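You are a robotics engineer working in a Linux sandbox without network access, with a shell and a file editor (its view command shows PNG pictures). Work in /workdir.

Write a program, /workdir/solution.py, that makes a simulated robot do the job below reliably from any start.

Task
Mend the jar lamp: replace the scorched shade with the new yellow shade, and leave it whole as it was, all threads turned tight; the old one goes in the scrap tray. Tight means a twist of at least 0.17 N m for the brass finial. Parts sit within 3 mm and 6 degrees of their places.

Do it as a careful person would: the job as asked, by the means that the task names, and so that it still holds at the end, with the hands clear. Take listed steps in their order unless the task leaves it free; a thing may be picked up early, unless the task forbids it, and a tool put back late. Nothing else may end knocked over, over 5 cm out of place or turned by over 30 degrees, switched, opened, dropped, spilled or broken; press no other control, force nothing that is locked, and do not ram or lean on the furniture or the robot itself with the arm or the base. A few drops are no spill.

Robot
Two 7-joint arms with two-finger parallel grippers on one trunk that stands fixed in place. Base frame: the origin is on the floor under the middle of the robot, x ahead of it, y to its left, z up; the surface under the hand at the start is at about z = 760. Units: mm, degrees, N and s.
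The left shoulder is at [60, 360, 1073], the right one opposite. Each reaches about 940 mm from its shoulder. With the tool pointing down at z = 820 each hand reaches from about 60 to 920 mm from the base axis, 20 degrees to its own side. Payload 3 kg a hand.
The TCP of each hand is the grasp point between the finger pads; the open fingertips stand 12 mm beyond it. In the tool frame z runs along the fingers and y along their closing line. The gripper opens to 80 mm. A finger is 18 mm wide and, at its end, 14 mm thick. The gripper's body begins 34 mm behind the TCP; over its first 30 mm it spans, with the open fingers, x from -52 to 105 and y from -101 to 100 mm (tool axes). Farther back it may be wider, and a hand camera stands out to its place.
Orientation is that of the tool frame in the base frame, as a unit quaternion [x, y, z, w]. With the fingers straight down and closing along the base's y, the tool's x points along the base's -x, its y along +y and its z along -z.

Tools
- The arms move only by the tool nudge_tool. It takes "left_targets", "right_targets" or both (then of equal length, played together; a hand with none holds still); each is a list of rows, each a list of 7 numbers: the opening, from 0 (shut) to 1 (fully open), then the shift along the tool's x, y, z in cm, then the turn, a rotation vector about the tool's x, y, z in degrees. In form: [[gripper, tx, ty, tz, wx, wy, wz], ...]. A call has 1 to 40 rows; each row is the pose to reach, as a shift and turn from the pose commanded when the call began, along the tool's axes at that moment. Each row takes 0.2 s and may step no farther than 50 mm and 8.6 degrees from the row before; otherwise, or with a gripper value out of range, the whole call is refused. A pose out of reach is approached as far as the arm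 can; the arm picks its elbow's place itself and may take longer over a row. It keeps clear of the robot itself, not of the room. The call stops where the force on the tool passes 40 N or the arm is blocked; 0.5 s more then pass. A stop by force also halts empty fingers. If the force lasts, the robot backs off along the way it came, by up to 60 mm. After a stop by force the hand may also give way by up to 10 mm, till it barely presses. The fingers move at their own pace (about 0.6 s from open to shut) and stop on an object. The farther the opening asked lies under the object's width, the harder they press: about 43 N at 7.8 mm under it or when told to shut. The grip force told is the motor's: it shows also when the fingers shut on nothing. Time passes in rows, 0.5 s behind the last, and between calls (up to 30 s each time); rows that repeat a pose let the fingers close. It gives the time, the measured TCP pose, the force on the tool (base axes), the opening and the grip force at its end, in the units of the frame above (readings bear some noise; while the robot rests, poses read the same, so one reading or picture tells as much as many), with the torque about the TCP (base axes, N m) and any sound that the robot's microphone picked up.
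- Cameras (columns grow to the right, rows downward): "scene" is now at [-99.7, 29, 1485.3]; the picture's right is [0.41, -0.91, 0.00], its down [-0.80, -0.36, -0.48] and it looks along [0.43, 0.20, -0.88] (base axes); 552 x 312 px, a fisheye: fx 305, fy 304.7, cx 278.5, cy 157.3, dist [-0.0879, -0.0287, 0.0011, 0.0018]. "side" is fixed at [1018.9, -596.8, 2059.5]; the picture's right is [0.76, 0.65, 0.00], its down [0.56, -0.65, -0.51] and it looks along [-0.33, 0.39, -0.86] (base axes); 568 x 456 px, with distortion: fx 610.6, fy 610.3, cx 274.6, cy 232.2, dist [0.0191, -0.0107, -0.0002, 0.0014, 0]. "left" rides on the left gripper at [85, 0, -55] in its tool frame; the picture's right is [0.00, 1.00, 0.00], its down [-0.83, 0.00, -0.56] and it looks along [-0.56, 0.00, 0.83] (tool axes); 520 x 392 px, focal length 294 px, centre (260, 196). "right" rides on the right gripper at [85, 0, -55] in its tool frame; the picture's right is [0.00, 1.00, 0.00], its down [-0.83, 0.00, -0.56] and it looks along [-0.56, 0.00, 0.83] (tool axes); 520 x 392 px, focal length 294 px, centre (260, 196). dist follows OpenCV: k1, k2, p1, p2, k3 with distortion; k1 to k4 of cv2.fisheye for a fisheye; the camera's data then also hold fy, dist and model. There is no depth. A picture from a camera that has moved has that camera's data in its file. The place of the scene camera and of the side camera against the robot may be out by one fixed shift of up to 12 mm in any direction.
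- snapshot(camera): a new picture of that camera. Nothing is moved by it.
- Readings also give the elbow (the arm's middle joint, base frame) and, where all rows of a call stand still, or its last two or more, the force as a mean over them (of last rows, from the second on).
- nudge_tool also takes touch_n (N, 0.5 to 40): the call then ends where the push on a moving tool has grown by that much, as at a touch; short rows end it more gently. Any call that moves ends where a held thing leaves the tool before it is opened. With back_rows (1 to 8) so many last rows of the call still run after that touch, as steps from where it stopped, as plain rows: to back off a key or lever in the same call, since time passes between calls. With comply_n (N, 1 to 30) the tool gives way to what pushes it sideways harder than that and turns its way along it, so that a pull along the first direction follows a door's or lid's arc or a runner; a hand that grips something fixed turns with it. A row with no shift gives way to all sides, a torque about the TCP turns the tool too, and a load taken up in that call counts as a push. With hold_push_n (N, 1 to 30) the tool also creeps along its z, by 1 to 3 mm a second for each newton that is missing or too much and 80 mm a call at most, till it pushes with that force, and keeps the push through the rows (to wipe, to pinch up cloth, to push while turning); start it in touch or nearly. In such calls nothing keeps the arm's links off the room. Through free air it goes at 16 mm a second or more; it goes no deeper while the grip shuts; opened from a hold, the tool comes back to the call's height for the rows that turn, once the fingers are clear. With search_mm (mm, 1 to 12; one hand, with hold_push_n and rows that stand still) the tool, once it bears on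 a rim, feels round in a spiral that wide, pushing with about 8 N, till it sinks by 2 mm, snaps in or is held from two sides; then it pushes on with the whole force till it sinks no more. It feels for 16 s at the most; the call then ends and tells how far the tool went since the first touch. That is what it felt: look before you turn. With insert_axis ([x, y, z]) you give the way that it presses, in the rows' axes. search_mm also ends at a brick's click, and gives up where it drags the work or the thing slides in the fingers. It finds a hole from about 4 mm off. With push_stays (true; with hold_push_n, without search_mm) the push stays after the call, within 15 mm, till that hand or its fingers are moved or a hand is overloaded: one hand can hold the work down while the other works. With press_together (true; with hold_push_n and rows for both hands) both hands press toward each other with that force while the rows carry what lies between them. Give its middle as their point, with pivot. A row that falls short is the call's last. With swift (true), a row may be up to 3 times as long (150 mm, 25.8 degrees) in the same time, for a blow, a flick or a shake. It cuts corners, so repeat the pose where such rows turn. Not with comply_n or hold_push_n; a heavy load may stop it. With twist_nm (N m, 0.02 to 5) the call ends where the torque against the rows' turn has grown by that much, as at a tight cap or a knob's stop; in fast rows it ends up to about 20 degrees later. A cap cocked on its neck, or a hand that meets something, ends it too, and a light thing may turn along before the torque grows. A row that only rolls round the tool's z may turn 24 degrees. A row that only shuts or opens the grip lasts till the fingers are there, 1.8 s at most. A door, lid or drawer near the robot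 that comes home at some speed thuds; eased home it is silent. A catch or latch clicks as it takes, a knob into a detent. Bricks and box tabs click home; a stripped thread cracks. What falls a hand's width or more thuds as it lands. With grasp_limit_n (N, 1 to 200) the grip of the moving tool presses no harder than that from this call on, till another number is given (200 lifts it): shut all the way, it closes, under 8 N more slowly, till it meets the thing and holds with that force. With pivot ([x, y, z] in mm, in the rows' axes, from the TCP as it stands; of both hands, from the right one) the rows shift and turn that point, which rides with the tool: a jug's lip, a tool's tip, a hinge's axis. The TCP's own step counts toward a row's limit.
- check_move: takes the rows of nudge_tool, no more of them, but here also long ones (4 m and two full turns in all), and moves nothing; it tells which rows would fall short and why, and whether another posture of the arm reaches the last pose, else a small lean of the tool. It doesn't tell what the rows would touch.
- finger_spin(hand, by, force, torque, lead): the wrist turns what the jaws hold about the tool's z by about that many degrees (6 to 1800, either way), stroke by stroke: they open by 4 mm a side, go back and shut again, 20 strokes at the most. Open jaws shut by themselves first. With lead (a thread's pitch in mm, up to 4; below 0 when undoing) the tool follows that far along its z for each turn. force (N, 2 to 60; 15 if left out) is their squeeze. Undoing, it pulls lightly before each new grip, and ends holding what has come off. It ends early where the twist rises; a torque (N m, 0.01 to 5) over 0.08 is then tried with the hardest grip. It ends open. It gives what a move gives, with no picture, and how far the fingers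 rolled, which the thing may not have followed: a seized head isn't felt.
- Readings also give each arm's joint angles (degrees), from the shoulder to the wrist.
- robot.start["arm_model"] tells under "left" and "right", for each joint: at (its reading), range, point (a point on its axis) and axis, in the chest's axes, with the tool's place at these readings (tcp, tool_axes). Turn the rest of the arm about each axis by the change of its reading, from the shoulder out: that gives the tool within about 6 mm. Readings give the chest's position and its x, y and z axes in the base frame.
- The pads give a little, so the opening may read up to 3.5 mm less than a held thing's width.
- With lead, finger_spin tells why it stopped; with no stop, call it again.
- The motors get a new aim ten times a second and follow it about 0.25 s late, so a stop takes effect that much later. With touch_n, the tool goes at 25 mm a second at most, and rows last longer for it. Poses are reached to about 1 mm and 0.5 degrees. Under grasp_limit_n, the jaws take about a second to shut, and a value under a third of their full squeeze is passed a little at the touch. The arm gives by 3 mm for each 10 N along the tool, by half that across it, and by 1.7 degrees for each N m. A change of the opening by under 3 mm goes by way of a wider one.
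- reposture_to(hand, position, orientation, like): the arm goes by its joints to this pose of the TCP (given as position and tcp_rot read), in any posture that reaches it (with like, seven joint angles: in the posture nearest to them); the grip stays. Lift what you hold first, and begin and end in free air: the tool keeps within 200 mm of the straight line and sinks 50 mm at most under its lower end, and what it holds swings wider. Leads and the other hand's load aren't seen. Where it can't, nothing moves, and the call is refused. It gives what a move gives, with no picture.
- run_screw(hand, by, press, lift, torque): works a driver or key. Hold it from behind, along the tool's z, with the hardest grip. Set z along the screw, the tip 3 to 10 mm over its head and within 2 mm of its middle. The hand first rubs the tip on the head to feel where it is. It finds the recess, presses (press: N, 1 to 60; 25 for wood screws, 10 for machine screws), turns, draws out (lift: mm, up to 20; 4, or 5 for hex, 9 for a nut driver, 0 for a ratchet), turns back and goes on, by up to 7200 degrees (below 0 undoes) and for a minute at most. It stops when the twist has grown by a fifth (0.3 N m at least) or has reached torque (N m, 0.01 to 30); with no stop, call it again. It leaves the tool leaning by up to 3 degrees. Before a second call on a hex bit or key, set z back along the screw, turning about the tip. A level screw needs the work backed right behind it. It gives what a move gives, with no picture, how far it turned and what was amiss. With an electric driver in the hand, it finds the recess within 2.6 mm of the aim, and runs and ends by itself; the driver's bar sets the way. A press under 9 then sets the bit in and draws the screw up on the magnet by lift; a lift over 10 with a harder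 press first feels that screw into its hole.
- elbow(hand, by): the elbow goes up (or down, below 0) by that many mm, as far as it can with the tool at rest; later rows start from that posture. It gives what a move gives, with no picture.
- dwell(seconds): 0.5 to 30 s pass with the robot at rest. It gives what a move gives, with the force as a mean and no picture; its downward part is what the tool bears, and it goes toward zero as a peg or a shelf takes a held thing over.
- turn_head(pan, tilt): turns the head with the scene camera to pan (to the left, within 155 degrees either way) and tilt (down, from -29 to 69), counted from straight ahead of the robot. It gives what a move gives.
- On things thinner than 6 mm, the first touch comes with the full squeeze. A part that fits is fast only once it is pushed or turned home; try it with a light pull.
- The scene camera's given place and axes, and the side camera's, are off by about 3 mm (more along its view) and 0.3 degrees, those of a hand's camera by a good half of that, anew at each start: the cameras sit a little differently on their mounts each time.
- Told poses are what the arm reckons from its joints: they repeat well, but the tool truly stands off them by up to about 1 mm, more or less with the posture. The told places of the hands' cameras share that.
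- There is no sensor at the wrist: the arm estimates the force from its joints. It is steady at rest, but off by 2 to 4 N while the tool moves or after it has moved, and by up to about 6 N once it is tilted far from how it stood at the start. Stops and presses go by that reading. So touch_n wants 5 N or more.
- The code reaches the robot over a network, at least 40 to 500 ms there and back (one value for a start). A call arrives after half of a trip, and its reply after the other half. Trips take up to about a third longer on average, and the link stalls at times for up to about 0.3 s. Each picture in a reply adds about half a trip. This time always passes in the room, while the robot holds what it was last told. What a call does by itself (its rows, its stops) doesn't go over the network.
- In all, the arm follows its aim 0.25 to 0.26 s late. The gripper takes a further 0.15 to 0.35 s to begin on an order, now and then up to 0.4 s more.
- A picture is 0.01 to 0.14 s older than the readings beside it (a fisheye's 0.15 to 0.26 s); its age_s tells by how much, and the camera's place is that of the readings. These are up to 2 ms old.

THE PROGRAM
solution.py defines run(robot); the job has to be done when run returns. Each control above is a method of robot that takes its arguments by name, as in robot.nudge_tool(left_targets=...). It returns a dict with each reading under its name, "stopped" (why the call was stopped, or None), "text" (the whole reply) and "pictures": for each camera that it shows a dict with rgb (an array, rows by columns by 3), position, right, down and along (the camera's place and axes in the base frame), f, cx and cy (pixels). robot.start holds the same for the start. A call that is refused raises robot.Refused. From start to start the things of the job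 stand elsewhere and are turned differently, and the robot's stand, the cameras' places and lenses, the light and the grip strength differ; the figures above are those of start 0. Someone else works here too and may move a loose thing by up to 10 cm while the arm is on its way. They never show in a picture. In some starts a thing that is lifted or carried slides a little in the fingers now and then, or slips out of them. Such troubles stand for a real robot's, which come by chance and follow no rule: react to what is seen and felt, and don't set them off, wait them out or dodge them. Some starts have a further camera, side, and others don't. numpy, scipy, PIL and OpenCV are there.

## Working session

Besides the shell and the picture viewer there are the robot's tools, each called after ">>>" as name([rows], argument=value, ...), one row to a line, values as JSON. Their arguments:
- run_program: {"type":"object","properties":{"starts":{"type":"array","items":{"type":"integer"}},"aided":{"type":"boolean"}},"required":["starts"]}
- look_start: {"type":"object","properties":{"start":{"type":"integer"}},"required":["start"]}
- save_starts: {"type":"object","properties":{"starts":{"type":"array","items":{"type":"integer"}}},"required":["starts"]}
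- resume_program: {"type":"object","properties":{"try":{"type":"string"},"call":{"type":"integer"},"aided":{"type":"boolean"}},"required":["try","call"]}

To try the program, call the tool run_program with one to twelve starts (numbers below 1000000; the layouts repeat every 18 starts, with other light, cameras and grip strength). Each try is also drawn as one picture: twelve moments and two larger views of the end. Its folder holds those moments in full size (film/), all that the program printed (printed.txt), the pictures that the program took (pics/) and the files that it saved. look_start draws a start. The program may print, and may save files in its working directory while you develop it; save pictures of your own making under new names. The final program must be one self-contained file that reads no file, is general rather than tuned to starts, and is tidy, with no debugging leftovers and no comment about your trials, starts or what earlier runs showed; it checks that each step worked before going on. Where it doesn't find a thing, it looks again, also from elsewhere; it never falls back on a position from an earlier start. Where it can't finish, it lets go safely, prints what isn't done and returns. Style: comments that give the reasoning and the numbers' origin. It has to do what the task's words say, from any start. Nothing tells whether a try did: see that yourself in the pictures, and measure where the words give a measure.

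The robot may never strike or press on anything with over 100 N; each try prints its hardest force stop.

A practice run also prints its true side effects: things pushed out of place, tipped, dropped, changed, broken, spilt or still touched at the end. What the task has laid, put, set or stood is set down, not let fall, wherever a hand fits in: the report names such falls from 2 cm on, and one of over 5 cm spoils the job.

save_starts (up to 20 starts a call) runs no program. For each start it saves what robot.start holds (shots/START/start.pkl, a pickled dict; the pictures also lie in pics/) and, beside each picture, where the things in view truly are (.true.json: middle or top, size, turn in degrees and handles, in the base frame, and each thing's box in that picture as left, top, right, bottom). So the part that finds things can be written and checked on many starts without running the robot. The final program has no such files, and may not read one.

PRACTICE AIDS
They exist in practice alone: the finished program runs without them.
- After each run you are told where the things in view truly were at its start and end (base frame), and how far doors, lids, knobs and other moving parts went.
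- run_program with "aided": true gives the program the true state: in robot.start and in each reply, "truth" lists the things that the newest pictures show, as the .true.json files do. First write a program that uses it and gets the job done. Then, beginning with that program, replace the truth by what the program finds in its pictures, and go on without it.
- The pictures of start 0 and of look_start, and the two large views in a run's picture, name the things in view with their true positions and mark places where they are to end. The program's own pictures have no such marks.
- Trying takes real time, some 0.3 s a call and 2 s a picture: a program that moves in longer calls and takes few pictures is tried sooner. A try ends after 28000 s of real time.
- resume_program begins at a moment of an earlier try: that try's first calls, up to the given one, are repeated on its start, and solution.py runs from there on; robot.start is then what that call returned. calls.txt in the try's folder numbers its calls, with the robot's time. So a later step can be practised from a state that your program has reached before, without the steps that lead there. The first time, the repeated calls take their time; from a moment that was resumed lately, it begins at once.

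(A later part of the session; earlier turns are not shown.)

```bash
cd /workdir && sed -n 1,420p src/d_job.py
```

```text
# ---- The job

TRAVEL = ON_LAMP + 80.0             # TCP height at which the hand clears the lamp and its finial
CARRY = ON_LAMP + 105.0             # ... and at which a shade's lower rim clears the stud
SPOKE_GRIP = np.array([45.0, 0.0, -7.0])    # in a shade's frame; a finger's width clear of the rim
SPOKE_OPENING, FINIAL_OPENING, LENGTHWISE_OPENING = 24.0, 40.0, 50.0
HARP_PLAY = 28.0                    # a lifted shade may go this far aside and not touch the harp
# The camera lets the hand lean 34 degrees its way at the table, and the block 56 the other way.
# Taken at the one end and left at the other, a lying finial is stood upright, and one that rests
# on its dome is laid on its side.
RIGHTING_LEAN = -34
APPROACH = 36.0                     # the last look at a loose finial is from this far off
STROKE = 270.0                      # of the last joint's 328 degrees
BACK_OFF = 11.0                     # twice what the arm gives under the hardest push used here
TIGHT = 0.17                        # as the task asks
TWIST_MARGIN = 0.08                 # twice the error of a mean of four readings
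STIFF = 0.13                        # a single reading over this is seldom a mere error
GAP_ERROR = 1.7                     # seen at a slant, the hub's play on the stud passes for a gap


def finial_grip(finial, angle, pitch, aside=0.0):
    """(hand pose, opening) on a loose finial: turned by angle from its axis, leaning by pitch.
    On a lying one the pads stay 5.5 mm short of its middle, so that their tips clear the table."""
    lying = finial.tilt > 45
    lengthwise = lying and abs(wrap(angle, 180)) > 20
    middle = Pose(finial.place((18 if lengthwise else HEAD_GRIP) * UP),
                  about_z(heading(-finial.R[:, 2]) + angle) @ turn([0, pitch, 0]))
    return (middle @ upright([aside, 0, 5.5 * lying]),
            LENGTHWISE_OPENING if lengthwise else FINIAL_OPENING)


@dataclass(eq=False)
class Part:
    name: str
    pose: Pose = None               # where it was last seen
    dropped: bool = False


class Job:
    def __init__(self, robot):
        readings = dict(robot.start)
        self.hands = [Hand(robot, side, readings) for side in ('left', 'right')]
        self.old, self.new = Part('scorched shade'), Part('yellow shade')
        self.finial = Part('finial')
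        self.lamp = None            # the pose of a shade that is seated on it
        self.gap = 0.0              # between hub and finial; None while the finial is off
        self.spoke_yaw = None       # how the old shade's spokes stood
        self.tray = None
        self.depth = None           # how far ahead the parts stood; things behind may be tall
        self.laid_at = []           # spots on which the finial was laid on its side
        self.lost = None            # why the finial is past rescue, once it is
        self.table = TableMap()

    # -- Getting about

    def park(self, hand):
        home = upright([420, 400 * hand.outward, 1200])
        if np.linalg.norm(hand.pose.p - home.p) > 20:
            hand.rise(TRAVEL)
            hand.go(home)

    def travel(self, hand, goal, pace=40.0):
        """Over everything to the goal, with the other hand out of the way."""
        self.park(next(other for other in self.hands if other is not hand))
        level = CARRY if hand.load else TRAVEL
        if hand.load is self.finial:        # no higher than need be: 15 mm over the tallest thing
            level = max(top for _, _, top in self.standing_things()) + 15 + HEAD_GRIP
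        if apart(hand.pose.p, goal.p) > 25:
            hand.rise(level)
            hand.go(Pose(at_height(goal.p, max(goal.p[2], level)), goal.R), pace)
        hand.rise(min(goal.p[2], level))
        hand.go(goal, pace)

    def nearest_hand(self, p):
        return min(self.hands, key=lambda hand: apart(p, hand.shoulder))

    def lookout(self, p, z, yaw):
        """The hand pose at height z from which the place p is well in sight."""
        # The clear part of the picture is about 25 degrees ahead of straight down.
        ahead = max((z + CAMERA_MOUNT[2] - p[2]) * 0.47 + CAMERA_MOUNT[0], 0)
        return upright(at_height(p, z) - about_z(yaw) @ [ahead, 0, 0], yaw)

    def look_down(self, hand, p, z, yaw=None):
        """A view of the place p from height z, or from higher up if something is in the way."""
        if yaw is None:
            yaw = hand.pose.yaw
            if abs(hand.wrist(upright(p, yaw))) > 135:
                yaw = hand.bearing(p)
        while self.clearance(hand.body(self.lookout(p, z, yaw), hand.opening)) < 3:
            z += 10
        self.travel(hand, self.lookout(p, z, yaw))
        return hand.look()

    def overviews(self, rounds=3):
        """Views of the whole table, from other sides each round."""
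        for x, y, yaw in ((450, 210, 0), (520, 330, -30), (420, 200, 30))[:rounds]:
            for hand in self.hands:
                self.travel(hand, upright([x, y * hand.outward, 1270], yaw * hand.outward))
                view = hand.look()
                self.table.add(view)
                yield view

    def standing_things(self, but=None):
        """(place, radius, top) of upright cylinders that hold the lamp and the shades."""
        things = [(self.lamp.p, radius, TABLE + top) for radius, top in LAMP_STEPS]
        for shade in (self.old, self.new):
            if shade is not but:
                lean = np.sin(np.radians(shade.pose.tilt))
                things.append((shade.pose.place(-SHADE_HEIGHT / 2 * UP),
                               SHADE_RADIUS + lean * SHADE_HEIGHT / 2,
                               shade.pose.p[2] + lean * SHADE_RADIUS))
        return things

    def clearance(self, points, but=None):
        """How far the points keep from the things that are known; below 0 also at the table.
        The things count as solid down to the table, so the way straight up is as clear."""
        gaps = [np.maximum(apart(points, p) - radius, points[:, 2] - top)
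                for p, radius, top in self.standing_things(but)]
        in_tray = self.tray.inverse().place(points)
        gaps.append(np.maximum(abs(abs(in_tray[:, :2]).max(1) - TRAY_HALF) - TRAY_WALL,
                               in_tray[:, 2]))
        return np.min(gaps) if points[:, 2].min() > TABLE + 2 else -1.0

    def free_spots(self, part, hands, near):
        """Some bare places on the table for the part, which those hands reach; the best first."""
        cells, (bare, from_edge) = self.table.cells.reshape(-1, 3), self.table.room()
        from_tray = abs(self.tray.inverse().place(cells)[:, :2]).max(1) - TRAY_HALF
        # Shades stand, or are yet to stand, on the lamp and in the tray.
        shades = [shade.pose.p for shade in (self.old, self.new) if shade is not part]
        from_tall = np.min([apart(cells, p) for p in (*shades, self.lamp.p, self.tray.p)], 0)
        from_tall -= SHADE_RADIUS
        room = np.minimum(from_edge, from_tray)
        if part is self.finial:     # the gripper comes down beside it, lower than a shade is tall
            room, needed = np.minimum(room, from_tall - 50), 25
        else:
            room = np.min([room, from_tall, apart(cells, self.finial.pose.p) - 80], 0)
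            needed = SHADE_RADIUS + 5
        fit = np.all([room > needed, *(apart(cells, hand.shoulder) < 750 for hand in hands)], 0)
        if not fit.any():
            raise Setback(f'there is no room on the table for the {part.name}')
        # Streaks in the wood pass for things, so the barest place will do if none is quite bare.
        spare = np.minimum(room, bare) - needed
        merit = np.clip(spare, 0, 60) + 20 * np.minimum(spare, 0) - apart(cells, near) / 12
        # A round thing belongs well away from the edge, over which it could roll.
        merit += np.minimum(from_edge, 180) / 2 - np.maximum(cells[:, 0] - self.depth, 0)
        # Better not to carry it over the tray or a shade, out of which it couldn't be fetched.
        way = np.linspace(near, cells, 8)
        for p, radius in ((self.tray.p, TRAY_HALF + 30), (self.new.pose.p, SHADE_RADIUS + 20)):
            merit -= 20 * (apart(way, p).min(0) < radius)
        return cells[peaks(cells, (merit - merit.min() + 1) * fit, 55, 8)]

    # -- Finding things

    def survey(self):
        """Finds the shade on the lamp, the yellowest shade on the table, and the tray."""
        on_lamp, on_table, trays = [], [], []
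        for count, view in enumerate(self.overviews(), 1):
            on_lamp += find_shades(view, ON_LAMP, partial(shade_outline, on_lamp=True, gap=0))
            on_table += [(evidence + wall_yellowness(view, pose), pose)
                         for evidence, pose in sure(find_shades(view, ON_TABLE, shade_outline))]
            trays += find_tray(view)
            if count % 2 == 0 and sure(on_lamp) and sure(on_table) and sure(trays):
                self.lamp = self.old.pose = sure(on_lamp)[0][1]
                self.new.pose, self.tray = sure(on_table)[0][1], sure(trays)[0][1]
                self.finial.pose, self.spoke_yaw = self.lamp.shifted(HUB_TOP * UP), self.lamp.yaw
                self.depth = max(self.lamp.p[0], self.new.pose.p[0], self.tray.p[0]) + SHADE_RADIUS
                return
        raise Setback('the lamp, the yellow shade and the tray were not all in sight')

    def is_seated(self, shade):
        return (apart(shade.pose.p, self.lamp.p) < 3 and abs(shade.pose.p[2] - ON_LAMP) < 3
                and shade.pose.tilt < 4)

    def shape_at(self, z):
        if z > ON_LAMP - 10:
            return partial(shade_outline, on_lamp=True, gap=self.gap)
        return shade_outline

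    def spot_shade(self, view, shade):
        """Looks for the shade in the view: first where it was, then wherever it can stand."""
        def searches():
            unmoved = [settle_shade(view, shade.pose, self.shape_at(shade.pose.p[2]))]
            yield unmoved + (find_fallen_shades(view) if shade.dropped else [])
            for z in sorted((ON_LAMP, ON_TABLE), key=lambda z: abs(z - shade.pose.p[2])):
                yield find_shades(view, z, self.shape_at(z))

        other = self.new if shade is self.old else self.old
        for found in searches():
            for _, pose in sure(found):
                if apart(pose.p, other.pose.p) > 110:       # two shades can't stand closer
                    # The spokes are alike; the frame's x stays on the one that it was on.
                    pose @= upright(0 * UP, 120 * round((shade.pose.yaw - pose.yaw) / 120))
                    shade.pose = upright(pose.p, pose.yaw) if pose.tilt < 2 else pose
                    return True
        return False

    def search_shade(self, hand, shade):
        place = at_height(shade.pose.p, ON_TABLE)
        views = chain((self.look_down(hand, place, z) for z in (1120,)), self.overviews())
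        if not any(self.spot_shade(view, shade) for view in views):
            raise Setback(f'the {shade.name} is nowhere in sight')

    def calibrate(self, hand, shade):
        """Three looks all round a shade that stands at a known height."""
        true_z = min((ON_LAMP, ON_TABLE, IN_TRAY), key=lambda z: abs(z - shade.pose.p[2]))
        if true_z != ON_LAMP:
            true_z = IN_TRAY if self.is_in_tray(shade.pose.p, 0) else ON_TABLE
        place, first = hand.pose.p, 120 * np.sign(hand.wrist(hand.pose) or 1)
        poses, sightings = [], []
        for wrist in (first, 0, -first):
            hand.go(hand.above(place, wrist))
            view = hand.look()
            evidence, pose = settle_shade(view, upright(shade.pose.p, shade.pose.yaw),
                                          self.shape_at(true_z), LEVEL)
            if evidence < SURE:
                raise Setback(f'the {shade.name} is no longer where it was')
            poses.append(hand.pose)
            sightings.append(pose.p)
        shade.pose = upright(hand.correct_mount(poses, sightings, true_z), pose.yaw)

    def inspect(self, hand, shade):
        """Fixes the shade's pose from close above it."""
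        for _ in range(4):
            expected = shade.pose
            view = self.look_down(hand, expected.p, max(expected.p[2], ON_TABLE) + 60)
            if not self.spot_shade(view, shade):
                self.search_shade(hand, shade)
            elif np.linalg.norm(shade.pose.p - expected.p) < 25:
                if not hand.calibrated and shade.pose.tilt < 2:
                    self.calibrate(hand, shade)
                    view = hand.look()
                if shade.pose.tilt < 2 and abs(shade.pose.p[2] - ON_LAMP) < 3:
                    self.lamp = upright(shade.pose.p, shade.pose.yaw)
                    self.see_stud(view)
                return
        raise Setback(f'the {shade.name} could not be seen from close by')

    def is_in_tray(self, p, radius):
        return abs(self.tray.inverse().place(p)[:2]).max() < TRAY_HALF - TRAY_WALL - radius

    def inspect_tray(self):
        hand = self.nearest_hand(self.tray.p)
        views = chain((self.look_down(hand, self.tray.p, z) for z in (1080,)), self.overviews())
        for view in views:
            found = sure(find_tray(view))
            if found:
                self.tray = found[0][1]
                return
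        raise Setback('the tray is nowhere in sight')

    def inspect_bare_lamp(self, hand):
        for z in (SADDLE + 90, SADDLE + 170):
            view = self.look_down(hand, self.lamp.p, z)
            guess = upright(at_height(self.lamp.p, SADDLE))
            found = sure([settle_saddle(view, guess, 10)]) or sure(find_saddle(view))
            if found:
                self.lamp = upright(at_height(found[0][1].p, ON_LAMP), self.lamp.yaw)
                return
        raise Setback("the lamp's bare stud is not in sight")

    def finials_in(self, view, floor=TABLE):
        """Poses of what looks like the loose finial in the view, the likeliest first. Its flanks
        mirror the table, so less evidence will do in plain sight on table that used to be bare."""
        tops = np.array([self.lamp.p, self.old.pose.p, self.new.pose.p])
        hubs = view.project(tops + HUB_TOP * UP)        # they are brass too, and of its size
        found = []
        for evidence, pose in find_finial(view, floor):
            middle = pose.place(FINIAL_MIDDLE * UP)
            plain = (self.table.is_bare(middle + square_grid(10, 5))
                     and self.clearance(np.linspace(middle, view.eye, 50)) > 0)
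            if apart(hubs, view.project(middle)).min() > 15:
                found.append((evidence + 0.1 * plain, pose))
        return [pose for _, pose in sure(found)]

    def look_for_finial(self, place):
        """A close look at that place, from a side where nothing tall hides it."""
        hand, place = self.nearest_hand(place), at_height(place, TABLE + 15)
        height = SADDLE + STUD_HEIGHT + 20

        def merit(yaw):
            pose = self.lookout(place, height, yaw)
            sight = np.linspace(place, pose.place(CAMERA_MOUNT), 12)[2:]
            return (min(self.clearance(sight), 30) + min(hand.to_spare(pose), 0) / 5
                    - abs(hand.wrist(pose) - hand.wrist(hand.pose)) / 50)

        yaw = max((hand.above(place, wrist).yaw for wrist in range(-135, 136, 15)), key=merit)
        return self.finials_in(self.look_down(hand, place, height, yaw),
                               TABLE + TRAY_FLOOR * self.is_in_tray(place, 0))

    def inspect_finial(self):
        """Looks where it was, then wherever something like it shows, and last around the jar."""
        places = chain([self.finial.pose.p],
                       (pose.p for view in self.overviews() for pose in self.finials_in(view)),
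                       self.lamp.p + circle(70, 0, 4)[0])
        tried = []
        for place in places:
            while all(apart(place, other) > 25 for other in tried):
                tried.append(place)
                found = self.look_for_finial(place)
                if found and apart(found[0].p, place) < 40:
                    self.finial.pose = found[0]
                    return
                place = found[0].p if found else place
        raise Hidden('the finial is nowhere in sight')

    # -- Shades

    def shade_grips(self, shade, hand):
        """(merit, grip in the shade's frame) for every way that this hand can take a spoke.
        A shade that has fallen down over the harp is got at only with the hand leaning outward."""
        for spoke, lean, outside in product((0, 120, 240), {0, 25 * shade.dropped}, (0, 180)):
            grip = Pose(about_z(spoke) @ SPOKE_GRIP,
                        about_z(spoke) @ turn([0, lean, 0]) @ about_z(outside))
            pose = shade.pose @ grip
            lifted = Pose(at_height(pose.p, CARRY), about_z(shade.pose.yaw) @ grip.R)
            clearance = self.clearance(hand.body(pose, SPOKE_OPENING), but=shade)
            if (clearance > 3 and hand.reaches(pose.shifted(20 * UP))
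                    and hand.reaches(lifted, HARP_PLAY)):
                # With the camera over the hub, rather than outside the rim, the hub is in sight.
                yield (min(clearance, 30) + min(hand.to_spare(pose), 40) / 2 - outside / 3
                       - 4 * lean - max(abs(hand.wrist(pose)) - 130, 0)), grip

    def shade_goal(self, hand, grip, top, yaw=None):
        """The best (merit, pose) for a shade with its top there, spokes at yaw if that is given."""
        ways = []
        for angle in range(0, 360, 15):
            goal = upright(top, angle + (yaw or 0))
            pose = goal @ grip
            lifted = Pose(at_height(pose.p, CARRY), pose.R)
            if hand.reaches(pose.shifted(22 * UP)) and hand.reaches(lifted, HARP_PLAY):
                ways.append((min(hand.to_spare(lifted), 20) - abs(hand.wrist(pose)) / 20
                             + 25 * (yaw is not None and angle % 120 == 0), goal))
        return best_first(ways)[0] if ways else None

    def plan_carry(self, shade, top, yaw=None, hands=None):
        """The best (hand, grip, goal) to bring the shade's top there; None if there is none."""
        plans = []
        for hand in hands or self.hands:
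            for merit, grip in self.shade_grips(shade, hand):
                way = self.shade_goal(hand, grip, top, yaw)
                if way:
                    plans.append((merit + way[0], hand, shade.pose @ grip, grip, way[1]))
        plan = self.best_in_reach(plans)
        return plan and (plan[0], *plan[2:])

    def see_held_shade(self, hand):
        """Measures how the shade hangs in the fingers, in which it may swing along the spoke or
        around it. Gives the view; None if the shade can't be made out in it."""
        view, shade = hand.look(), hand.load
        shade.pose = hand.pose @ hand.held
        for axis in ([0, 1, 0], [1, 0, 0]):
            swings = (Pose(0 * UP, turn(angle * np.array(axis))) for angle in range(-24, 25, 8))
            found = [settle_shade(view, hand.pose @ swing @ hand.held, shade_outline)
                     for swing in swings]
            evidence, pose = best_first(found)[0]
            if evidence > LIKELY:
                shade.pose, hand.held = pose, hand.pose.inverse() @ pose
                return view
        return None

    def pick_shade(self, hand, shade, grip):
        """By a spoke, as the wall would dent. One that stands free may have been moved while the
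        arm was on its way, so it gets a last look."""
        hand.set_fingers(SPOKE_OPENING)
        self.travel(hand, shade.pose @ grip @ upright(45 * UP))
        expected, standing = shade.pose, shade.pose.tilt < 2
        if standing and not (self.spot_shade(hand.look(), shade)
                             and apart(shade.pose.p, expected.p) < 6):
            raise Setback(f'the {shade.name} has been moved')
        hand.go(shade.pose @ grip @ upright(24 * UP))
        if hand.feel_toward(shade.pose @ grip) > 4:
            raise Setback(f'the fingers met something over the {shade.name}')
        hand.set_fingers(0)
        if not 1.2 < hand.width < 8:
            raise Setback(f'the fingers missed the spoke of the {shade.name}')
        hand.take(shade, shade.pose)
        if standing:
            self.table.vacate(shade.pose.p, SHADE_RADIUS * (shade.pose.p[2] < ON_TABLE + 3))
            hand.rise(hand.pose.p[2] + 20, pace=5)      # straight up, until the hub is off the stud
        else:       # along its axis until it is over what it leans on, and then upright
            raised = shade.pose @ upright(50 * UP)
            for pose in (raised, upright(raised.p, raised.yaw)):
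                hand.go(pose @ hand.held.inverse(), pace=5)
        hand.rise(CARRY, pace=15)
        self.see_held_shade(hand)

    def release(self, hand, opening):
        hand.load = None
        hand.set_fingers(opening)
        hand.go(hand.pose @ upright(45 * UP), pace=15)

    def lower_shade(self, hand, goal, anyhow=False):
        """The last few mm, by feel; lets go only of a shade that then stands at the goal."""
        shade = hand.load
        hand.feel_toward(goal.shifted(-1 * UP) @ hand.held.inverse(), pace=3)
        self.see_held_shade(hand)
        if not anyhow and (abs(shade.pose.p[2] - goal.p[2]) > 3 or shade.pose.tilt > 5):
            raise Setback(f'the {shade.name} did not come down onto its place')
        self.release(hand, SPOKE_OPENING)

    def stand_shade(self, hand, goal, anyhow=False):
        self.travel(hand, goal.shifted(55 * UP) @ hand.held.inverse(), pace=25)
        self.see_held_shade(hand)
        self.lower_shade(hand, goal, anyhow)

    def seat_shade(self, hand, goal):
        """Hub over stud. From 60 mm up, the camera sees the saddle past the hub's edge."""
        self.travel(hand, Pose(at_height(goal.p, CARRY + 5), goal.R) @ hand.held.inverse(), pace=25)
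        if not self.see_held_shade(hand):
            raise Setback('it is not plain how the shade hangs in the fingers')
        if hand.feel_toward(goal.shifted(62 * UP) @ hand.held.inverse()) > 8:
            raise Setback('the shade met something on its way over the harp')
        view = self.see_held_shade(hand)
        found = view and settle_saddle(view, upright(at_height(goal.p, SADDLE)), 8)
        if not found or found[0] < LIKELY:
            raise Setback('the stud is not in sight through the shade')
        self.lamp = upright(at_height(found[1].p, ON_LAMP), self.lamp.yaw)
        goal = Pose(self.lamp.p, goal.R)
```

```bash
cd /workdir && sed -n 421,1000p src/d_job.py
```

```text
        hand.go_exactly(goal.shifted((STUD_HEIGHT + 5) * UP) @ hand.held.inverse())
        self.lower_shade(hand, goal)

    def fetch_shade(self, shade, top, yaw=None):
        """Takes the shade up in a way that lets its top be brought there; gives (hand, goal).
        Where no hand reaches both places, one hands it to the other by way of the table."""
        for _ in range(2):
            plan = self.plan_carry(shade, top, yaw)
            hand = plan[0] if plan else self.nearest_hand(shade.pose.p)
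            self.inspect(hand, shade)
            direct = self.plan_carry(shade, top, yaw, [hand])
            if not direct and plan:
                continue
            plan = direct or self.plan_carry(
                shade, self.free_spots(shade, self.hands, top)[0] + SHADE_HEIGHT * UP, hands=[hand])
            if not plan:
                break
            self.pick_shade(hand, shade, plan[1])
            if direct:
                return hand, plan[2]
            self.stand_shade(hand, plan[2])
        raise Setback(f'the {shade.name} is out of reach')

    def set_aside(self, shade):
        spot = self.free_spots(shade, [self.nearest_hand(shade.pose.p)], shade.pose.p)[0]
        self.stand_shade(*self.fetch_shade(shade, at_height(spot, ON_TABLE)))

    def scrap_old_shade(self):
        """Stands it in the middle of the tray."""
        self.inspect_tray()
        if self.is_in_tray(self.old.pose.p, 0):
            self.inspect(self.nearest_hand(self.tray.p), self.old)
        if self.old.dropped or not self.is_scrapped():      # it is to be set down, not let fall
            self.stand_shade(*self.fetch_shade(self.old, at_height(self.tray.p, IN_TRAY)))
            self.inspect(self.nearest_hand(self.tray.p), self.old)
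            if not self.is_scrapped():
                raise Setback('the scorched shade does not stand in the tray')

    def is_scrapped(self):
        pose = self.old.pose
        return (self.is_in_tray(pose.p, SHADE_RADIUS - 6) and abs(pose.p[2] - IN_TRAY) < 3
                and pose.tilt < 4)

    def fit_new_shade(self):
        """Seats it on the saddle, with its spokes as the old ones stood if the arm can do so."""
        if not self.is_seated(self.new):
            if self.finial.dropped:
                self.rescue_finial()
            plan = self.plan_carry(self.new, self.lamp.p, self.spoke_yaw)
            self.inspect_bare_lamp(plan[0] if plan else self.nearest_hand(self.lamp.p))
            hand, goal = self.fetch_shade(self.new, self.lamp.p, self.spoke_yaw)
            self.seat_shade(hand, goal)
            self.inspect(hand, self.new)
            if not self.is_seated(self.new):
                raise Setback('the yellow shade is not seated on the lamp')

    # -- The finial

    def see_stud(self, view):
        """Notes whether the finial is on the lamp in the view, and how far over the hub."""
        pose, self.gap = find_finial_on_stud(view, self.lamp), None
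        if pose:
            self.finial.pose, self.gap = pose, max(pose.p[2] - self.lamp.p[2] - HUB_TOP, 0)

    def watch_lamp(self, hand):
        """A look from where the hand is: the lamp's place and turn, and the finial on it."""
        shade = self.new if self.is_seated(self.new) else self.old
        view = hand.look()
        guess = best_spoke_yaw(view, self.lamp)     # a shade spins freely once the finial is loose
        evidence, pose = settle_shade(view, guess, self.shape_at(ON_LAMP), LEVEL)
        if evidence > LIKELY:
            self.lamp = shade.pose = pose
            self.see_stud(view)
        if evidence < LIKELY or self.gap is None:
            raise Setback('the lamp is not as it was a moment ago')

    def head_grip(self, hand, wrist):
        height = self.lamp.p[2] + HUB_TOP + self.gap + HEAD_GRIP
        return hand.above(at_height(self.finial.pose.p, height), wrist)

    def grip_head(self, hand, wrist, tare=False):
        """Shuts the fingers on the finial on the lamp, well centred lest they drag the lamp."""
        hand.set_fingers(FINIAL_OPENING)
        if np.linalg.norm(hand.pose.p - self.head_grip(hand, wrist).p) < 6:
            # After a push the arm's aim lies deeper than the hand, and the next move goes there.
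            hand.roll(wrist - hand.wrist(hand.pose), after_lift=BACK_OFF)
        else:
            self.travel(hand, self.head_grip(hand, wrist).shifted(30 * UP))
        self.watch_lamp(hand)
        if tare:
            hand.tare()
        goal = self.head_grip(hand, wrist)
        if not hand.reaches(goal, short=4):
            raise GiveUp('the finial is out of reach')
        if hand.pose.p[2] > goal.p[2] + 20 and hand.feel_toward(goal.shifted(5 * UP)) > 4:
            raise Setback('the fingers met something beside the finial')
        hand.go_exactly(goal)
        hand.set_fingers(0)
        if abs(hand.width - HEAD_WIDTH) > 3:
            raise Setback("the fingers are not on the finial's head")

    def loosen(self, hand, angle):
        """The first degrees of a stroke, while the finial may still be tight."""
        yaw = self.lamp.yaw
        for step in (0, 0, 0, *[angle / 4] * 4):
            hand.bear_down(step)
        hand.ease_off()
        self.watch_lamp(hand)
        if abs(wrap(self.lamp.yaw - yaw, 120)) > angle / 2:
            hand.roll(-wrap(self.lamp.yaw - yaw, 120), pace=4)
            raise Setback('the lamp turned along with the finial')

    def unscrew(self, hand):
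        """Stroke by stroke, with a pull once the thread may have ended; ends holding it."""
        for count in range(20):
            self.grip_head(hand, -STROKE / 2, tare=count == 0)
            # One that has fallen onto the stud is not threaded, and may bind when it is turned.
            if self.finial.dropped and self.comes_off(hand):
                return
            gap, slowly = self.gap, 28 * (count == 0)
            if slowly:
                self.loosen(hand, slowly)
            hand.roll(STROKE - slowly)
            if gap > THREAD_PITCH * THREAD_TURNS - 0.5 and self.comes_off(hand):
                return
        raise Setback('the finial does not come off')

    def comes_off(self, hand):
        """A light pull: on the last of the thread it meets the lamp's weight, about 12 N."""
        hand.rest()
        before = hand.read('force')[2]
        if hand.feel_toward(hand.pose.shifted(14 * UP), pace=2) > 4:
            return False
        hand.rest()
        if hand.read('force')[2] < before - 8:
            hand.go(hand.pose.shifted(-14 * UP), pace=2)
            return False
        self.gap = None
        hand.take(self.finial, hand.pose @ upright(-HEAD_GRIP * UP))
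        return True

    def low_merit(self, hand, pose, opening):
        """The merit of a pose down at the table; None if the hand doesn't fit or reach there."""
        if not hand.reaches(pose):
            return None
        body = np.vstack([hand.body(pose @ upright(back * UP), opening) for back in (0, APPROACH)])
        clearance = self.clearance(body)
        if clearance < 3:
            return None
        return (min(clearance, 30) + min(hand.to_spare(pose), 30) / 3
                + 30 * self.table.is_bare(body[body[:, 2] < TABLE + 40])
                - max(body[:, 0].max() - self.depth - 80, 0) / 2
                - abs(hand.wrist(pose) - hand.wrist(hand.pose)) / 50)

    def best_in_reach(self, choices):
        """Of (merit, hand, pose, ...) the best that the arm can do, without the merit."""
        for _, hand, pose, *rest in best_first(choices)[:40]:
            if pose.tilt < 5 or hand.can_go(pose):
                return hand, pose, *rest
        return None

    def see_held_finial(self, hand):
        """Measures how the finial sits in the fingers, and gives the view."""
        view = hand.look()
        self.finial.pose = find_finial_in_hand(view, hand.pose, hand.pose @ hand.held)
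        hand.held = hand.pose.inverse() @ self.finial.pose
        return view

    def finial_rests(self, hand, spot):
        """(merit, hand, pose) for the ways to leave the held finial on that spot. The merit's
        thousands tell how it is left: standing, lying so that it can be righted, or else."""
        untried = all(apart(spot, other) > 30 for other in self.laid_at)
        for wrist, pitch in product(range(-135, 136, 15), range(-36, 61, 2)):
            attitude = hand.above(spot, wrist).R @ turn([0, pitch, 0]) @ hand.held.R
            rest = finial_at_rest(spot, attitude)
            if rest.tilt < 15:      # it tips over from 22 degrees on; from less it rocks upright
                worth = 2000 - 8 * rest.tilt
            elif abs(rest.tilt - 90) < 5:
                righting = untried and self.low_merit(hand, *finial_grip(rest, 0, RIGHTING_LEAN))
                worth = (1000 + righting if righting else 0) - abs(pitch) / 4
            elif pitch % 18 == 0:   # as it comes, to settle by itself
                worth = -100 - abs(rest.tilt - 90)
            else:
                continue
            pose = rest @ hand.held.inverse()
            merit = self.low_merit(hand, pose, hand.width + 16)
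            if merit is not None:
                yield worth + merit, hand, pose

    def put_finial_down(self, hand):
        """On a bare spot in reach of the lamp's hand; standing, if the way it is held allows."""
        def grade(spot):
            return max((round(way[0] / 1000) for way in self.finial_rests(hand, spot)), default=-1)

        spots = self.free_spots(self.finial, [hand, self.nearest_hand(self.lamp.p)], hand.pose.p)
        spots = sorted(spots, key=grade, reverse=True)[:4]
        for spot in spots + spots[:1]:
            self.travel(hand, hand.above(at_height(spot, ON_LAMP + 30), 0), pace=25)
            view = self.see_held_finial(hand)
            rest = self.best_in_reach(self.finial_rests(hand, spot))
            if rest and view.mean(view.wood | view.dark, spot + square_grid(24, 4)) > 0.8:
                break
        # If no spot passes, the first one has to do: it is felt for, like any other.
        goal = rest[1] if rest else hand.above(spot + HEAD_GRIP * UP, 0)
        hand.go(goal.shifted(170 * UP))
        hand.go(goal.shifted(20 * UP), pace=25)
        hand.feel_toward(goal.shifted(-8 * UP), pace=3)
        self.finial.pose = hand.pose @ hand.held
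        if self.finial.pose.tilt > 45:
            self.laid_at.append(spot)
        self.release(hand, hand.width + 16)

    def take_finial_off(self):
        hand = self.nearest_hand(self.lamp.p)
        self.inspect(hand, self.old)
        if self.gap is not None:
            self.unscrew(hand)
            self.put_finial_down(hand)

    def finial_grips(self, hand):
        """(merit, hand, pose, opening) for the ways to take the loose finial."""
        finial = self.finial.pose
        for angle, pitch in product(range(0, 360, 15), (RIGHTING_LEAN, -24, -12, 0, 15, 30, 45)):
            if finial.tilt < 45:
                worth = 200 - 2 * abs(pitch)
            elif angle == 0 and pitch < -20:
                worth = 100 + 4 * (-pitch - 24)
            else:
                worth = -abs(pitch) / 2 - 2 * abs(wrap(angle, 90))
            worth += 60 * (hand is self.nearest_hand(self.lamp.p))
            for aside in (0, -6, 6):        # the pads are 18 mm wide
                grip = finial_grip(finial, angle, pitch, aside)
                merit = self.low_merit(hand, *grip)
                if merit is not None:
                    yield worth + merit - 3 * abs(aside), hand, *grip
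                    break

    def pick_finial(self):
        """Takes the loose finial up, and gives the hand that holds it."""
        self.inspect_finial()
        way = self.best_in_reach(chain(*map(self.finial_grips, self.hands)))
        if way is None:
            raise Hidden('the finial lies where the fingers cannot get at it')
        (hand, grip, opening), expected = way, self.finial.pose
        hand.set_fingers(opening)
        self.travel(hand, grip @ upright(APPROACH * UP))
        evidence, pose = settle_finial(hand.look(), expected, 7.5)
        if evidence < LIKELY:
            raise Setback('the finial has been moved')
        grip = grip.shifted(pose.place(HEAD_GRIP * UP) - expected.place(HEAD_GRIP * UP))
        hand.go_exactly(grip @ upright(30 * UP))
        if hand.feel_toward(grip) > 4:
            raise Setback('the fingers met something beside the finial')
        hand.set_fingers(0)
        if hand.width < 12:
            raise Setback('the fingers missed the finial')
        # The pads swing it round, to lie along them or, if they stay far apart, between them.
        axis, across = pose.R[:, 2], pose.R[:, 2] @ grip.R[:, 1] * grip.R[:, 1]
        swing = Rotation.align_vectors([across if hand.width > 30 else axis - across], [axis])[0]
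        hand.take(self.finial, Pose(grip.p, swing.as_matrix()) @ pose.shifted(-grip.p))
        hand.go(hand.pose @ upright(APPROACH * UP), pace=10)
        return hand

    def fetch_finial(self, hand):
        """Gets the finial into that hand, in line with the fingers."""
        for _ in range(5):
            taker = self.pick_finial()
            if taker is hand and hand.held.tilt < 10:
                return
            self.put_finial_down(taker)
        raise Setback('the finial does not stay standing')

    def rescue_finial(self):
        """Brings a fallen finial to a free spot. While it can't be seen or got at, the shades
        near it are stood elsewhere, the nearest first."""
        shades = sorted((self.old, self.new), key=lambda s: apart(s.pose.p, self.finial.pose.p))
        while not self.lost:
            try:
                return self.put_finial_down(self.pick_finial())
            except Hidden as trouble:
                # The gripper is 200 mm wide, so a shade is in its way from far off.
                if shades and apart(shades[0].pose.p, self.finial.pose.p) < 200 + SHADE_RADIUS:
                    self.set_aside(shades.pop(0))
                else:
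                    self.lost = trouble

    def set_finial_on_stud(self, hand):
        """The finial finds the stud from 1 mm off, but the hub shows the stud's place only to
        within its own play of 2 mm. So the places around the hub's middle are tried as well.
        It is let go of only when it is both felt and seen to have sunk to the thread."""
        def over_hub(gap, aside=0.0):
            yaw = hand.above(self.lamp.p, STROKE / 2).yaw + hand.held.yaw
            return upright(self.lamp.p + (HUB_TOP + gap) * UP + aside, yaw) @ hand.held.inverse()

        self.travel(hand, over_hub(45), pace=25)
        evidence, lamp = settle_shade(self.see_held_finial(hand), self.lamp,
                                      self.shape_at(ON_LAMP), LEVEL)
        if hand.held.tilt > 10:
            raise Setback('the finial is askew in the fingers')
        if evidence < SURE:
            raise Setback('the lamp is not where it was')
        self.lamp = self.new.pose = lamp
        for aside in (0 * UP, *circle(1.5, 0, 3)[0], *-circle(1.5, 0, 3)[0]):
            hand.go_exactly(over_hub(STUD_HEIGHT + 3, aside))
            sunk = hand.feel_toward(over_hub(2, aside), pace=2) < STUD_HEIGHT - 5
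            self.see_stud(hand.look())
            if sunk and self.gap is not None and self.gap < THREAD_PITCH * THREAD_TURNS + 3:
                hand.load = None
                return
            self.gap = None
            hand.rise(hand.pose.p[2] + 4)
        raise Setback('the finial missed the stud')

    def bring_finial(self, hand):
        """From the table onto the stud."""
        try:
            self.fetch_finial(hand)
        except Hidden:
            self.rescue_finial()
            raise
        self.set_finial_on_stud(hand)

    def screw_down(self, hand):
        """Whole strokes, for as long as they cannot bring the finial down onto the hub."""
        for _ in range(12):
            self.grip_head(hand, STROKE / 2)
            if self.gap < THREAD_PITCH * STROKE / 360 + GAP_ERROR:
                return
            hand.roll(-STROKE, hold_push_n=8, twist_nm=0.25)
        self.finial.dropped = True          # so it is taken off and set on afresh
        raise Setback('the finial does not come down')

    def tighten(self, hand):
        """One stroke in small steps, until the twist is twice what is asked. With a weak grip the
        pads slide before that, which shows as the push makes them slide down as well; or else
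        the lamp turns along. Gives the twist reached; None if the finial ran free to the end."""
        for _ in range(3):
            hand.bear_down()
        top, yaw, turned, twists = hand.pose.p[2], self.lamp.yaw, 0, [0.0]
        reached = None
        while reached is None and turned < STROKE:
            before, step = hand.pose.p, 5 if twists[-1] > STIFF else 9
            hand.bear_down(-step)
            turned += step
            twists.append(hand.strain[3])
            if twists[-1] > STIFF or apart(hand.pose.p, before) > 1:
                self.watch_lamp(hand)
            slid = top - hand.pose.p[2] - THREAD_PITCH * turned / 360
            if (np.mean(twists[-4:]) > 2 * TIGHT or slid > 2.5
                    or abs(wrap(self.lamp.yaw - yaw, 120)) > 8):
                reached = np.mean(twists[1:][-4:])
        hand.ease_off()
        return reached

    def fasten_finial(self):
        """Sets it on and screws it down. A twist that isn't plainly enough gets a fresh grip."""
        hand = self.nearest_hand(self.lamp.p)
        if not self.is_scrapped():          # a rescue of the finial may have undone either step
            self.scrap_old_shade()
        self.fit_new_shade()
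        if self.lost:
            raise GiveUp(self.lost)
        self.inspect(hand, self.new)
        if self.gap is None:
            self.bring_finial(hand)
        elif self.finial.dropped:
            self.unscrew(hand)
            self.set_finial_on_stud(hand)
        self.screw_down(hand)
        twists = []
        for count in range(8):
            self.grip_head(hand, STROKE / 2, tare=count == 0 or bool(twists))
            reached = self.tighten(hand)
            if reached is not None:
                twists.append(reached)
            if len(twists) == 3 or max(twists, default=0) > TIGHT + TWIST_MARGIN:
                break
        self.release(hand, FINIAL_OPENING)
        if max(twists, default=0) < TIGHT:
            raise GiveUp('the finial does not get tight')
        print(f'The finial stood a twist of {max(twists):.2f} N m.')

    # -- The whole

    def check(self):
        self.inspect(self.nearest_hand(self.lamp.p), self.new)
        if not self.is_seated(self.new) or self.gap is None or self.gap > GAP_ERROR + 1:
            raise GiveUp('the lamp is not whole')

    def put_down(self):
        """Leaves both hands empty and open, above everything."""
        for hand in self.hands:
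            if hand.load is self.finial:
                self.put_finial_down(hand)
            elif hand.load:
                hand.rise(CARRY)
                spot = at_height(self.free_spots(hand.load, [hand], hand.pose.p)[0], ON_TABLE)
                way = self.shade_goal(hand, hand.held.inverse(), spot)
                goal = way[1] if way else upright(spot, hand.load.pose.yaw)
                self.stand_shade(hand, goal, anyhow=True)   # on bare table it may as well be askew
            else:
                if hand.opening == 0:
                    hand.set_fingers(hand.width + 22)
                hand.rise(TRAVEL, pace=15)

    def recover(self):
        """Empties the hands, and finds a fallen shade again before they go low anywhere."""
        self.put_down()
        for shade in (self.old, self.new):
            if shade.dropped:
                self.search_shade(self.nearest_hand(shade.pose.p), shade)

    def persist(self, step, attempts=8):
        """Begins the step again after each setback."""
        for attempt in range(attempts):
            try:
                if attempt:
                    self.recover()
                return step()
            except Setback as trouble:
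                print(f'Setback: {trouble}.')
                last = trouble
        raise GiveUp(last)


def run(robot):
    job = Job(robot)
    steps = [('find the lamp, the yellow shade and the tray', job.survey),
             ('take the finial off', job.take_finial_off),
             ('put the scorched shade in the tray', job.scrap_old_shade),
             ('seat the yellow shade on the lamp', job.fit_new_shade),
             ('screw the finial on tight', job.fasten_finial),
             ('check the lamp', job.check)]
    try:
        while steps:
            job.persist(steps[0][1])
            print(f'Done: {steps.pop(0)[0]}.')
    except GiveUp as reason:
        print(f'Stopped, as {reason}. Not done: {"; ".join(name for name, _ in steps)}.')
    try:
        job.persist(job.put_down, attempts=3)
        for hand in job.hands:
            job.park(hand)
    except (GiveUp, Setback) as reason:
        print(f'The hands could not be cleared, as {reason}.')
```

```bash
cd /workdir && cat dev/t36.py && cat dev/ld.py && cat src/z_debug.py && cat runs/031_start322/printed.txt | head -60
```

```text
exec(open('/workdir/dev/ld.py').read())
import re
from multiprocessing import Pool
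def cases(first,what):
    for d in sorted(glob.glob('/workdir/runs/0*')):
        if int(os.path.basename(d)[:3])<first or not os.path.exists(d+'/log.txt'): continue
        L=open(d+'/log.txt').read()
        for n in re.findall(r'view (\d+)\n(?:.*TRUTH.*\n)*.*'+what,L): yield f'{d}/view_{int(n):03d}.pkl'
def one(f):
    v,t=new_view(f); T=t.get('brass finial')
    if not T or T['centre'][2]>800 or not v.sees(np.array([T['centre']],float))[0]: return None
    F=best_first(find_finial(v,TABLE))
    if not F: return f,T['tilt'],None
    c=np.array(T['centre'],float); near=[(e,p) for e,p in F if apart(p.place(17.7*UP),c)<30]
    g=lambda lo,hi: round(max([e for e,p in near if lo<=p.tilt<hi],default=0),2)
    return f[14:],T['tilt'],(round(F[0][0],2),round(F[0][1].tilt),round(apart(F[0][1].place(17.7*UP),c))),g(0,45),g(45,120),g(120,181)
if __name__=='__main__':
    R=[r for r in Pool(2).map(one,list(cases(int(sys.argv[1]),r'find_finial \d'))) if r]
    pickle.dump(R,open('/workdir/dev/t36.pkl','wb'))
    print(len(R))
    for r in R:
        if r[2] is None or abs(r[2][1]-r[1])>25 or r[2][2]>8 or r[2][0]<0.55: print(r)
    st=[r for r in R if r[2] and r[1]<20 and r[3]>0.52]; ly=[r for r in R if r[2] and 70<r[1]<110 and r[4]>0.52]
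    print('standing',len(st),'margin over dome',np.sort([r[3]-r[5] for r in st])[:8].round(2))
    print('lying',len(ly),'margin over dome',np.sort([r[4]-r[5] for r in ly])[:8].round(2))
import sys,glob,pickle,importlib,time
sys.path.insert(0,'/workdir/dev')
_ns={}
import os
for f in sorted(glob.glob('/workdir/src/[a-y]_*.py')): exec(compile(open(f).read(),f,'exec'),globals())
CAMT=np.array([[0,1,0],[-0.8274,0,-0.5615],[-0.5615,0,0.8274]])
def fingers_(w):
    out=[]
    for s in (1,-1):
        for secs in ((((-10,10),(0,15),9),((-10,10),(0,15),-10)),(((-10,10),(4,15),-8),((-12,12),(14,30),-36))):
            out.append(np.array([[x,s*(w/2+y),z] for xs,ys,z in secs for x in xs for y in ys],float))
    return out
def old_view(f,off=(0,0,0)):
    d=pickle.load(open(f,'rb')); pic=d['pic']; h='left' if '_left_' in f else 'right'; rep=d['rep']
    tool=Pose(np.array(rep[h+'_position'],float),Rotation.from_quat(rep[h+'_tcp_rot']).as_matrix())
    v=View(pic,tool.place(np.array([85,0,-55.])+off),[tool.place(p) for p in fingers_(rep[h+'_gripper_width'])])
    v.rgb=pic['rgb']; v.tool=tool
    return v,d['truth']
def draw(view,items,sc=2,box=None):
    im=view.rgb[:,:,::-1].astype(np.float32)*(0.6+0.4*view.clear[...,None])
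    im=cv2.resize(im.astype(np.uint8),None,fx=sc,fy=sc,interpolation=cv2.INTER_CUBIC)
    for shape,pose in items:
        for u in view.project(view.outline(shape,pose)[0]): cv2.circle(im,tuple(int(v) for v in np.round((u+0.5)*sc-0.5)),1,(255,0,255),-1)
    if box: im=im[box[1]*sc:box[3]*sc,box[0]*sc:box[2]*sc]
    return im
def new_view(f):
    d=pickle.load(open(f,'rb')); hp=Pose(*d['hand'])
    v=View(d['pic'],d['eye'],[hp.place(p) for p in finger_pieces(d['width'])]); v.rgb=np.asarray(d['pic']['rgb']); v.hand=hp; v.width=d['width']
    return v,d['truth']


# ======== development hook (not part of the final program)
import pickle as _pk, traceback as _tb, sys as _sys, time as _time
_LOG = open('log.txt', 'w'); _T = {}; _ST = {'n': 0, 't': 0}
def _log(*a):
    _LOG.write(f"[{_ST['t']:6.1f}] " + ' '.join(str(x) for x in a) + '\n'); _LOG.flush()
def _r(v, n=1): return '(' + ','.join(f'{x:.{n}f}' for x in v) + ')'
def _ps(p): return f'{_r(p.p)} yaw {p.yaw:.1f} tilt {p.tilt:.1f}'
def _truth(rep):
    t = rep.get('truth')
    if t:
        _ST['seen'] = [th['name'] for th in (t['things'] if isinstance(t, dict) else t)]
        for th in (t['things'] if isinstance(t, dict) else t):
            if 'centre' in th and 'peg' not in th['name']:
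                key = (th['centre'], th.get('yaw'), th.get('tilt'))
                if _T.get(th['name'], {}).get('key') != key:
                    _log('      TRUTH', th['name'], key)
                _T[th['name']] = dict(th, key=key)
class _Robot:
    def __init__(s, r): s._r = r; s.start = r.start; s.Refused = r.Refused; s.calls = 0
    def __getattr__(s, name):
        f = getattr(s._r, name)
        def g(**kw):
            rep = f(**kw); s.calls += 1
            _ST['t'] = rep.get('time', _ST['t'])
            if name == 'nudge_tool':
                h = 'left' if 'left_targets' in kw else 'right'; _ST['h'] = h
                rows = kw[h + '_targets']; P = Pose(np.array(rep[h + '_position']), Rotation.from_quat(rep[h + '_tcp_rot']).as_matrix() @ FLIP)
                extra = [l for l in rep['text'].split('\n') if l and not l.startswith(('left', 'right', 'chest', 'head', 'time'))]
                _log(f'#{s.calls}', h[0], len(rows), 'rows', _r(rows[-1]), {k: (round(v, 2) if isinstance(v, float) else v) for k, v in kw.items() if 'targets' not in k} or '', '->', _ps(P), 'F', _r(rep[h + '_force']), 'Tz', rep[h + '_torque'][2], 'w', rep[h + '_gripper_width'], rep[h + '_grip_force'], 'j7', rep[h + '_joint angles'][6], extra or '')
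            elif name == 'dwell' and kw['seconds'] > 0.6:
                h = _ST['h']; _log(f'#{s.calls} dwell F', _r(rep[h + '_force']), 'T', _r(rep[h + '_torque'], 2))
            elif name == 'snapshot':
                _log(f'#{s.calls} snapshot', kw['camera'], 'view', _ST['n'])
            _truth(rep)
            return rep
        return g
_look = Hand.look
def _dlook(self):
    v = _look(self)
    _pk.dump({'eye': v.eye, 'hand': tuple(self.pose), 'width': self.width, 'side': self.side, 'truth': dict(_T), 'seen': _ST.get('seen'), 'tag': _ST.get('tag'), 'hands': {k: v for k, v in self.readings.items() if k.endswith(('position', 'tcp_rot', 'width'))}, 'pic': _ST['pic']}, open(f"view_{_ST['n']:03d}.pkl", 'wb'))
    _ST['n'] += 1
    return v
Hand.look = _dlook
_vinit = View.__init__
def _dinit(self, picture, eye, in_the_way): _ST['pic'] = picture; _vinit(self, picture, eye, in_the_way)
View.__init__ = _dinit
def _wrap_fn(name):
    f = globals()[name]
    def g(*a, **k):
        _ST['d'] = _ST.get('d', 0) + 1; t0 = _time.process_time()
        try: out = f(*a, **k)
        finally: _ST['d'] -= 1
        if _ST['d'] == 0:
            if isinstance(out, list): txt = ' | '.join(f'{e:.2f} {_ps(p)}' for e, p in sorted(out, key=lambda q: -q[0])[:3])
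            elif isinstance(out, Pose): txt = _ps(out)
            elif isinstance(out, tuple): txt = f'{out[0]:.2f} {_ps(out[1])}'
            else: txt = out
            _log('   ', name, txt, f'({_time.process_time() - t0:.1f}s)')
        return out
    globals()[name] = g
for _n in [n for n in list(globals()) if n.startswith(('find_', 'settle_')) or n in ('finial_gap', 'rim_yellowness')]: _wrap_fn(_n)
def _wrap_m(cls, name):
    f = getattr(cls, name)
    def g(self, *a, **k):
        _log('>>', name, *[getattr(x, 'side', getattr(x, 'name', '')) for x in a])
        try: out = f(self, *a, **k)
        except (Setback, GiveUp) as e:
            _log('!!', name, type(e).__name__, e); raise
        if name == 'correct_mount': _log('    mount', _r(self.mount - CAMERA_MOUNT, 2))
        if name == 'tare': _log('    idle', _r(self.idle, 2))
        if name == 'tighten': _log('    reached', out)
        if name == 'free_spots': _log('    spots', *[_r(o[:2], 0) for o in out])
        if name in ('see_held_shade', 'see_held_finial'): _log('    held', _ps(a[0].held))
        return out
    setattr(cls, name, g)
_wrap_m(Hand, 'correct_mount'); _wrap_m(Hand, 'tare')
for _n, _f in list(vars(Job).items()):
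    if callable(_f) and not _n.startswith(('_', 'is_')) and _n not in ('park', 'travel', 'nearest_hand', 'overviews', 'standing_things', 'clearance', 'shape_at', 'shade_grips', 'shade_goal', 'head_grip', 'see_stud', 'lamp_push', 'twist', 'persist', 'look_down', 'plan_carry', 'finial_grips', 'finial_rests', 'best_in_reach', 'lookout', 'low_merit', 'finials_in'):
        _wrap_m(Job, _n)
_run = run
def run(robot):
    r = _Robot(robot); _truth(robot.start)
    try: _run(r)
    except Exception: _log(_tb.format_exc()); raise
    finally: print('calls', r.calls, 'views', _ST['n'], 't', _ST['t'])
faults {('finial', 2, 3): (0.69, 3), ('finial', 3, 1): (0.55, 3), ('yellow shade', 1, 3): (0.27, 0)}
Done: find the lamp, the yellow shade and the tray.
Done: take the finial off.
Done: put the scorched shade in the tray.
Setback: the yellow shade has left the fingers.
Done: seat the yellow shade on the lamp.
Setback: the finial has left the fingers.
Setback: the finial has been moved.
Setback: the finial has been moved.
Setback: the finial has been moved.
Setback: the yellow shade has left the fingers.
Setback: the finial has left the fingers.
Setback: the finial has been moved.
Setback: the finial has been moved.
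Stopped, as the finial has been moved. Not done: screw the finial on tight; check the lamp.
calls 723 views 131 t 1295.8
```

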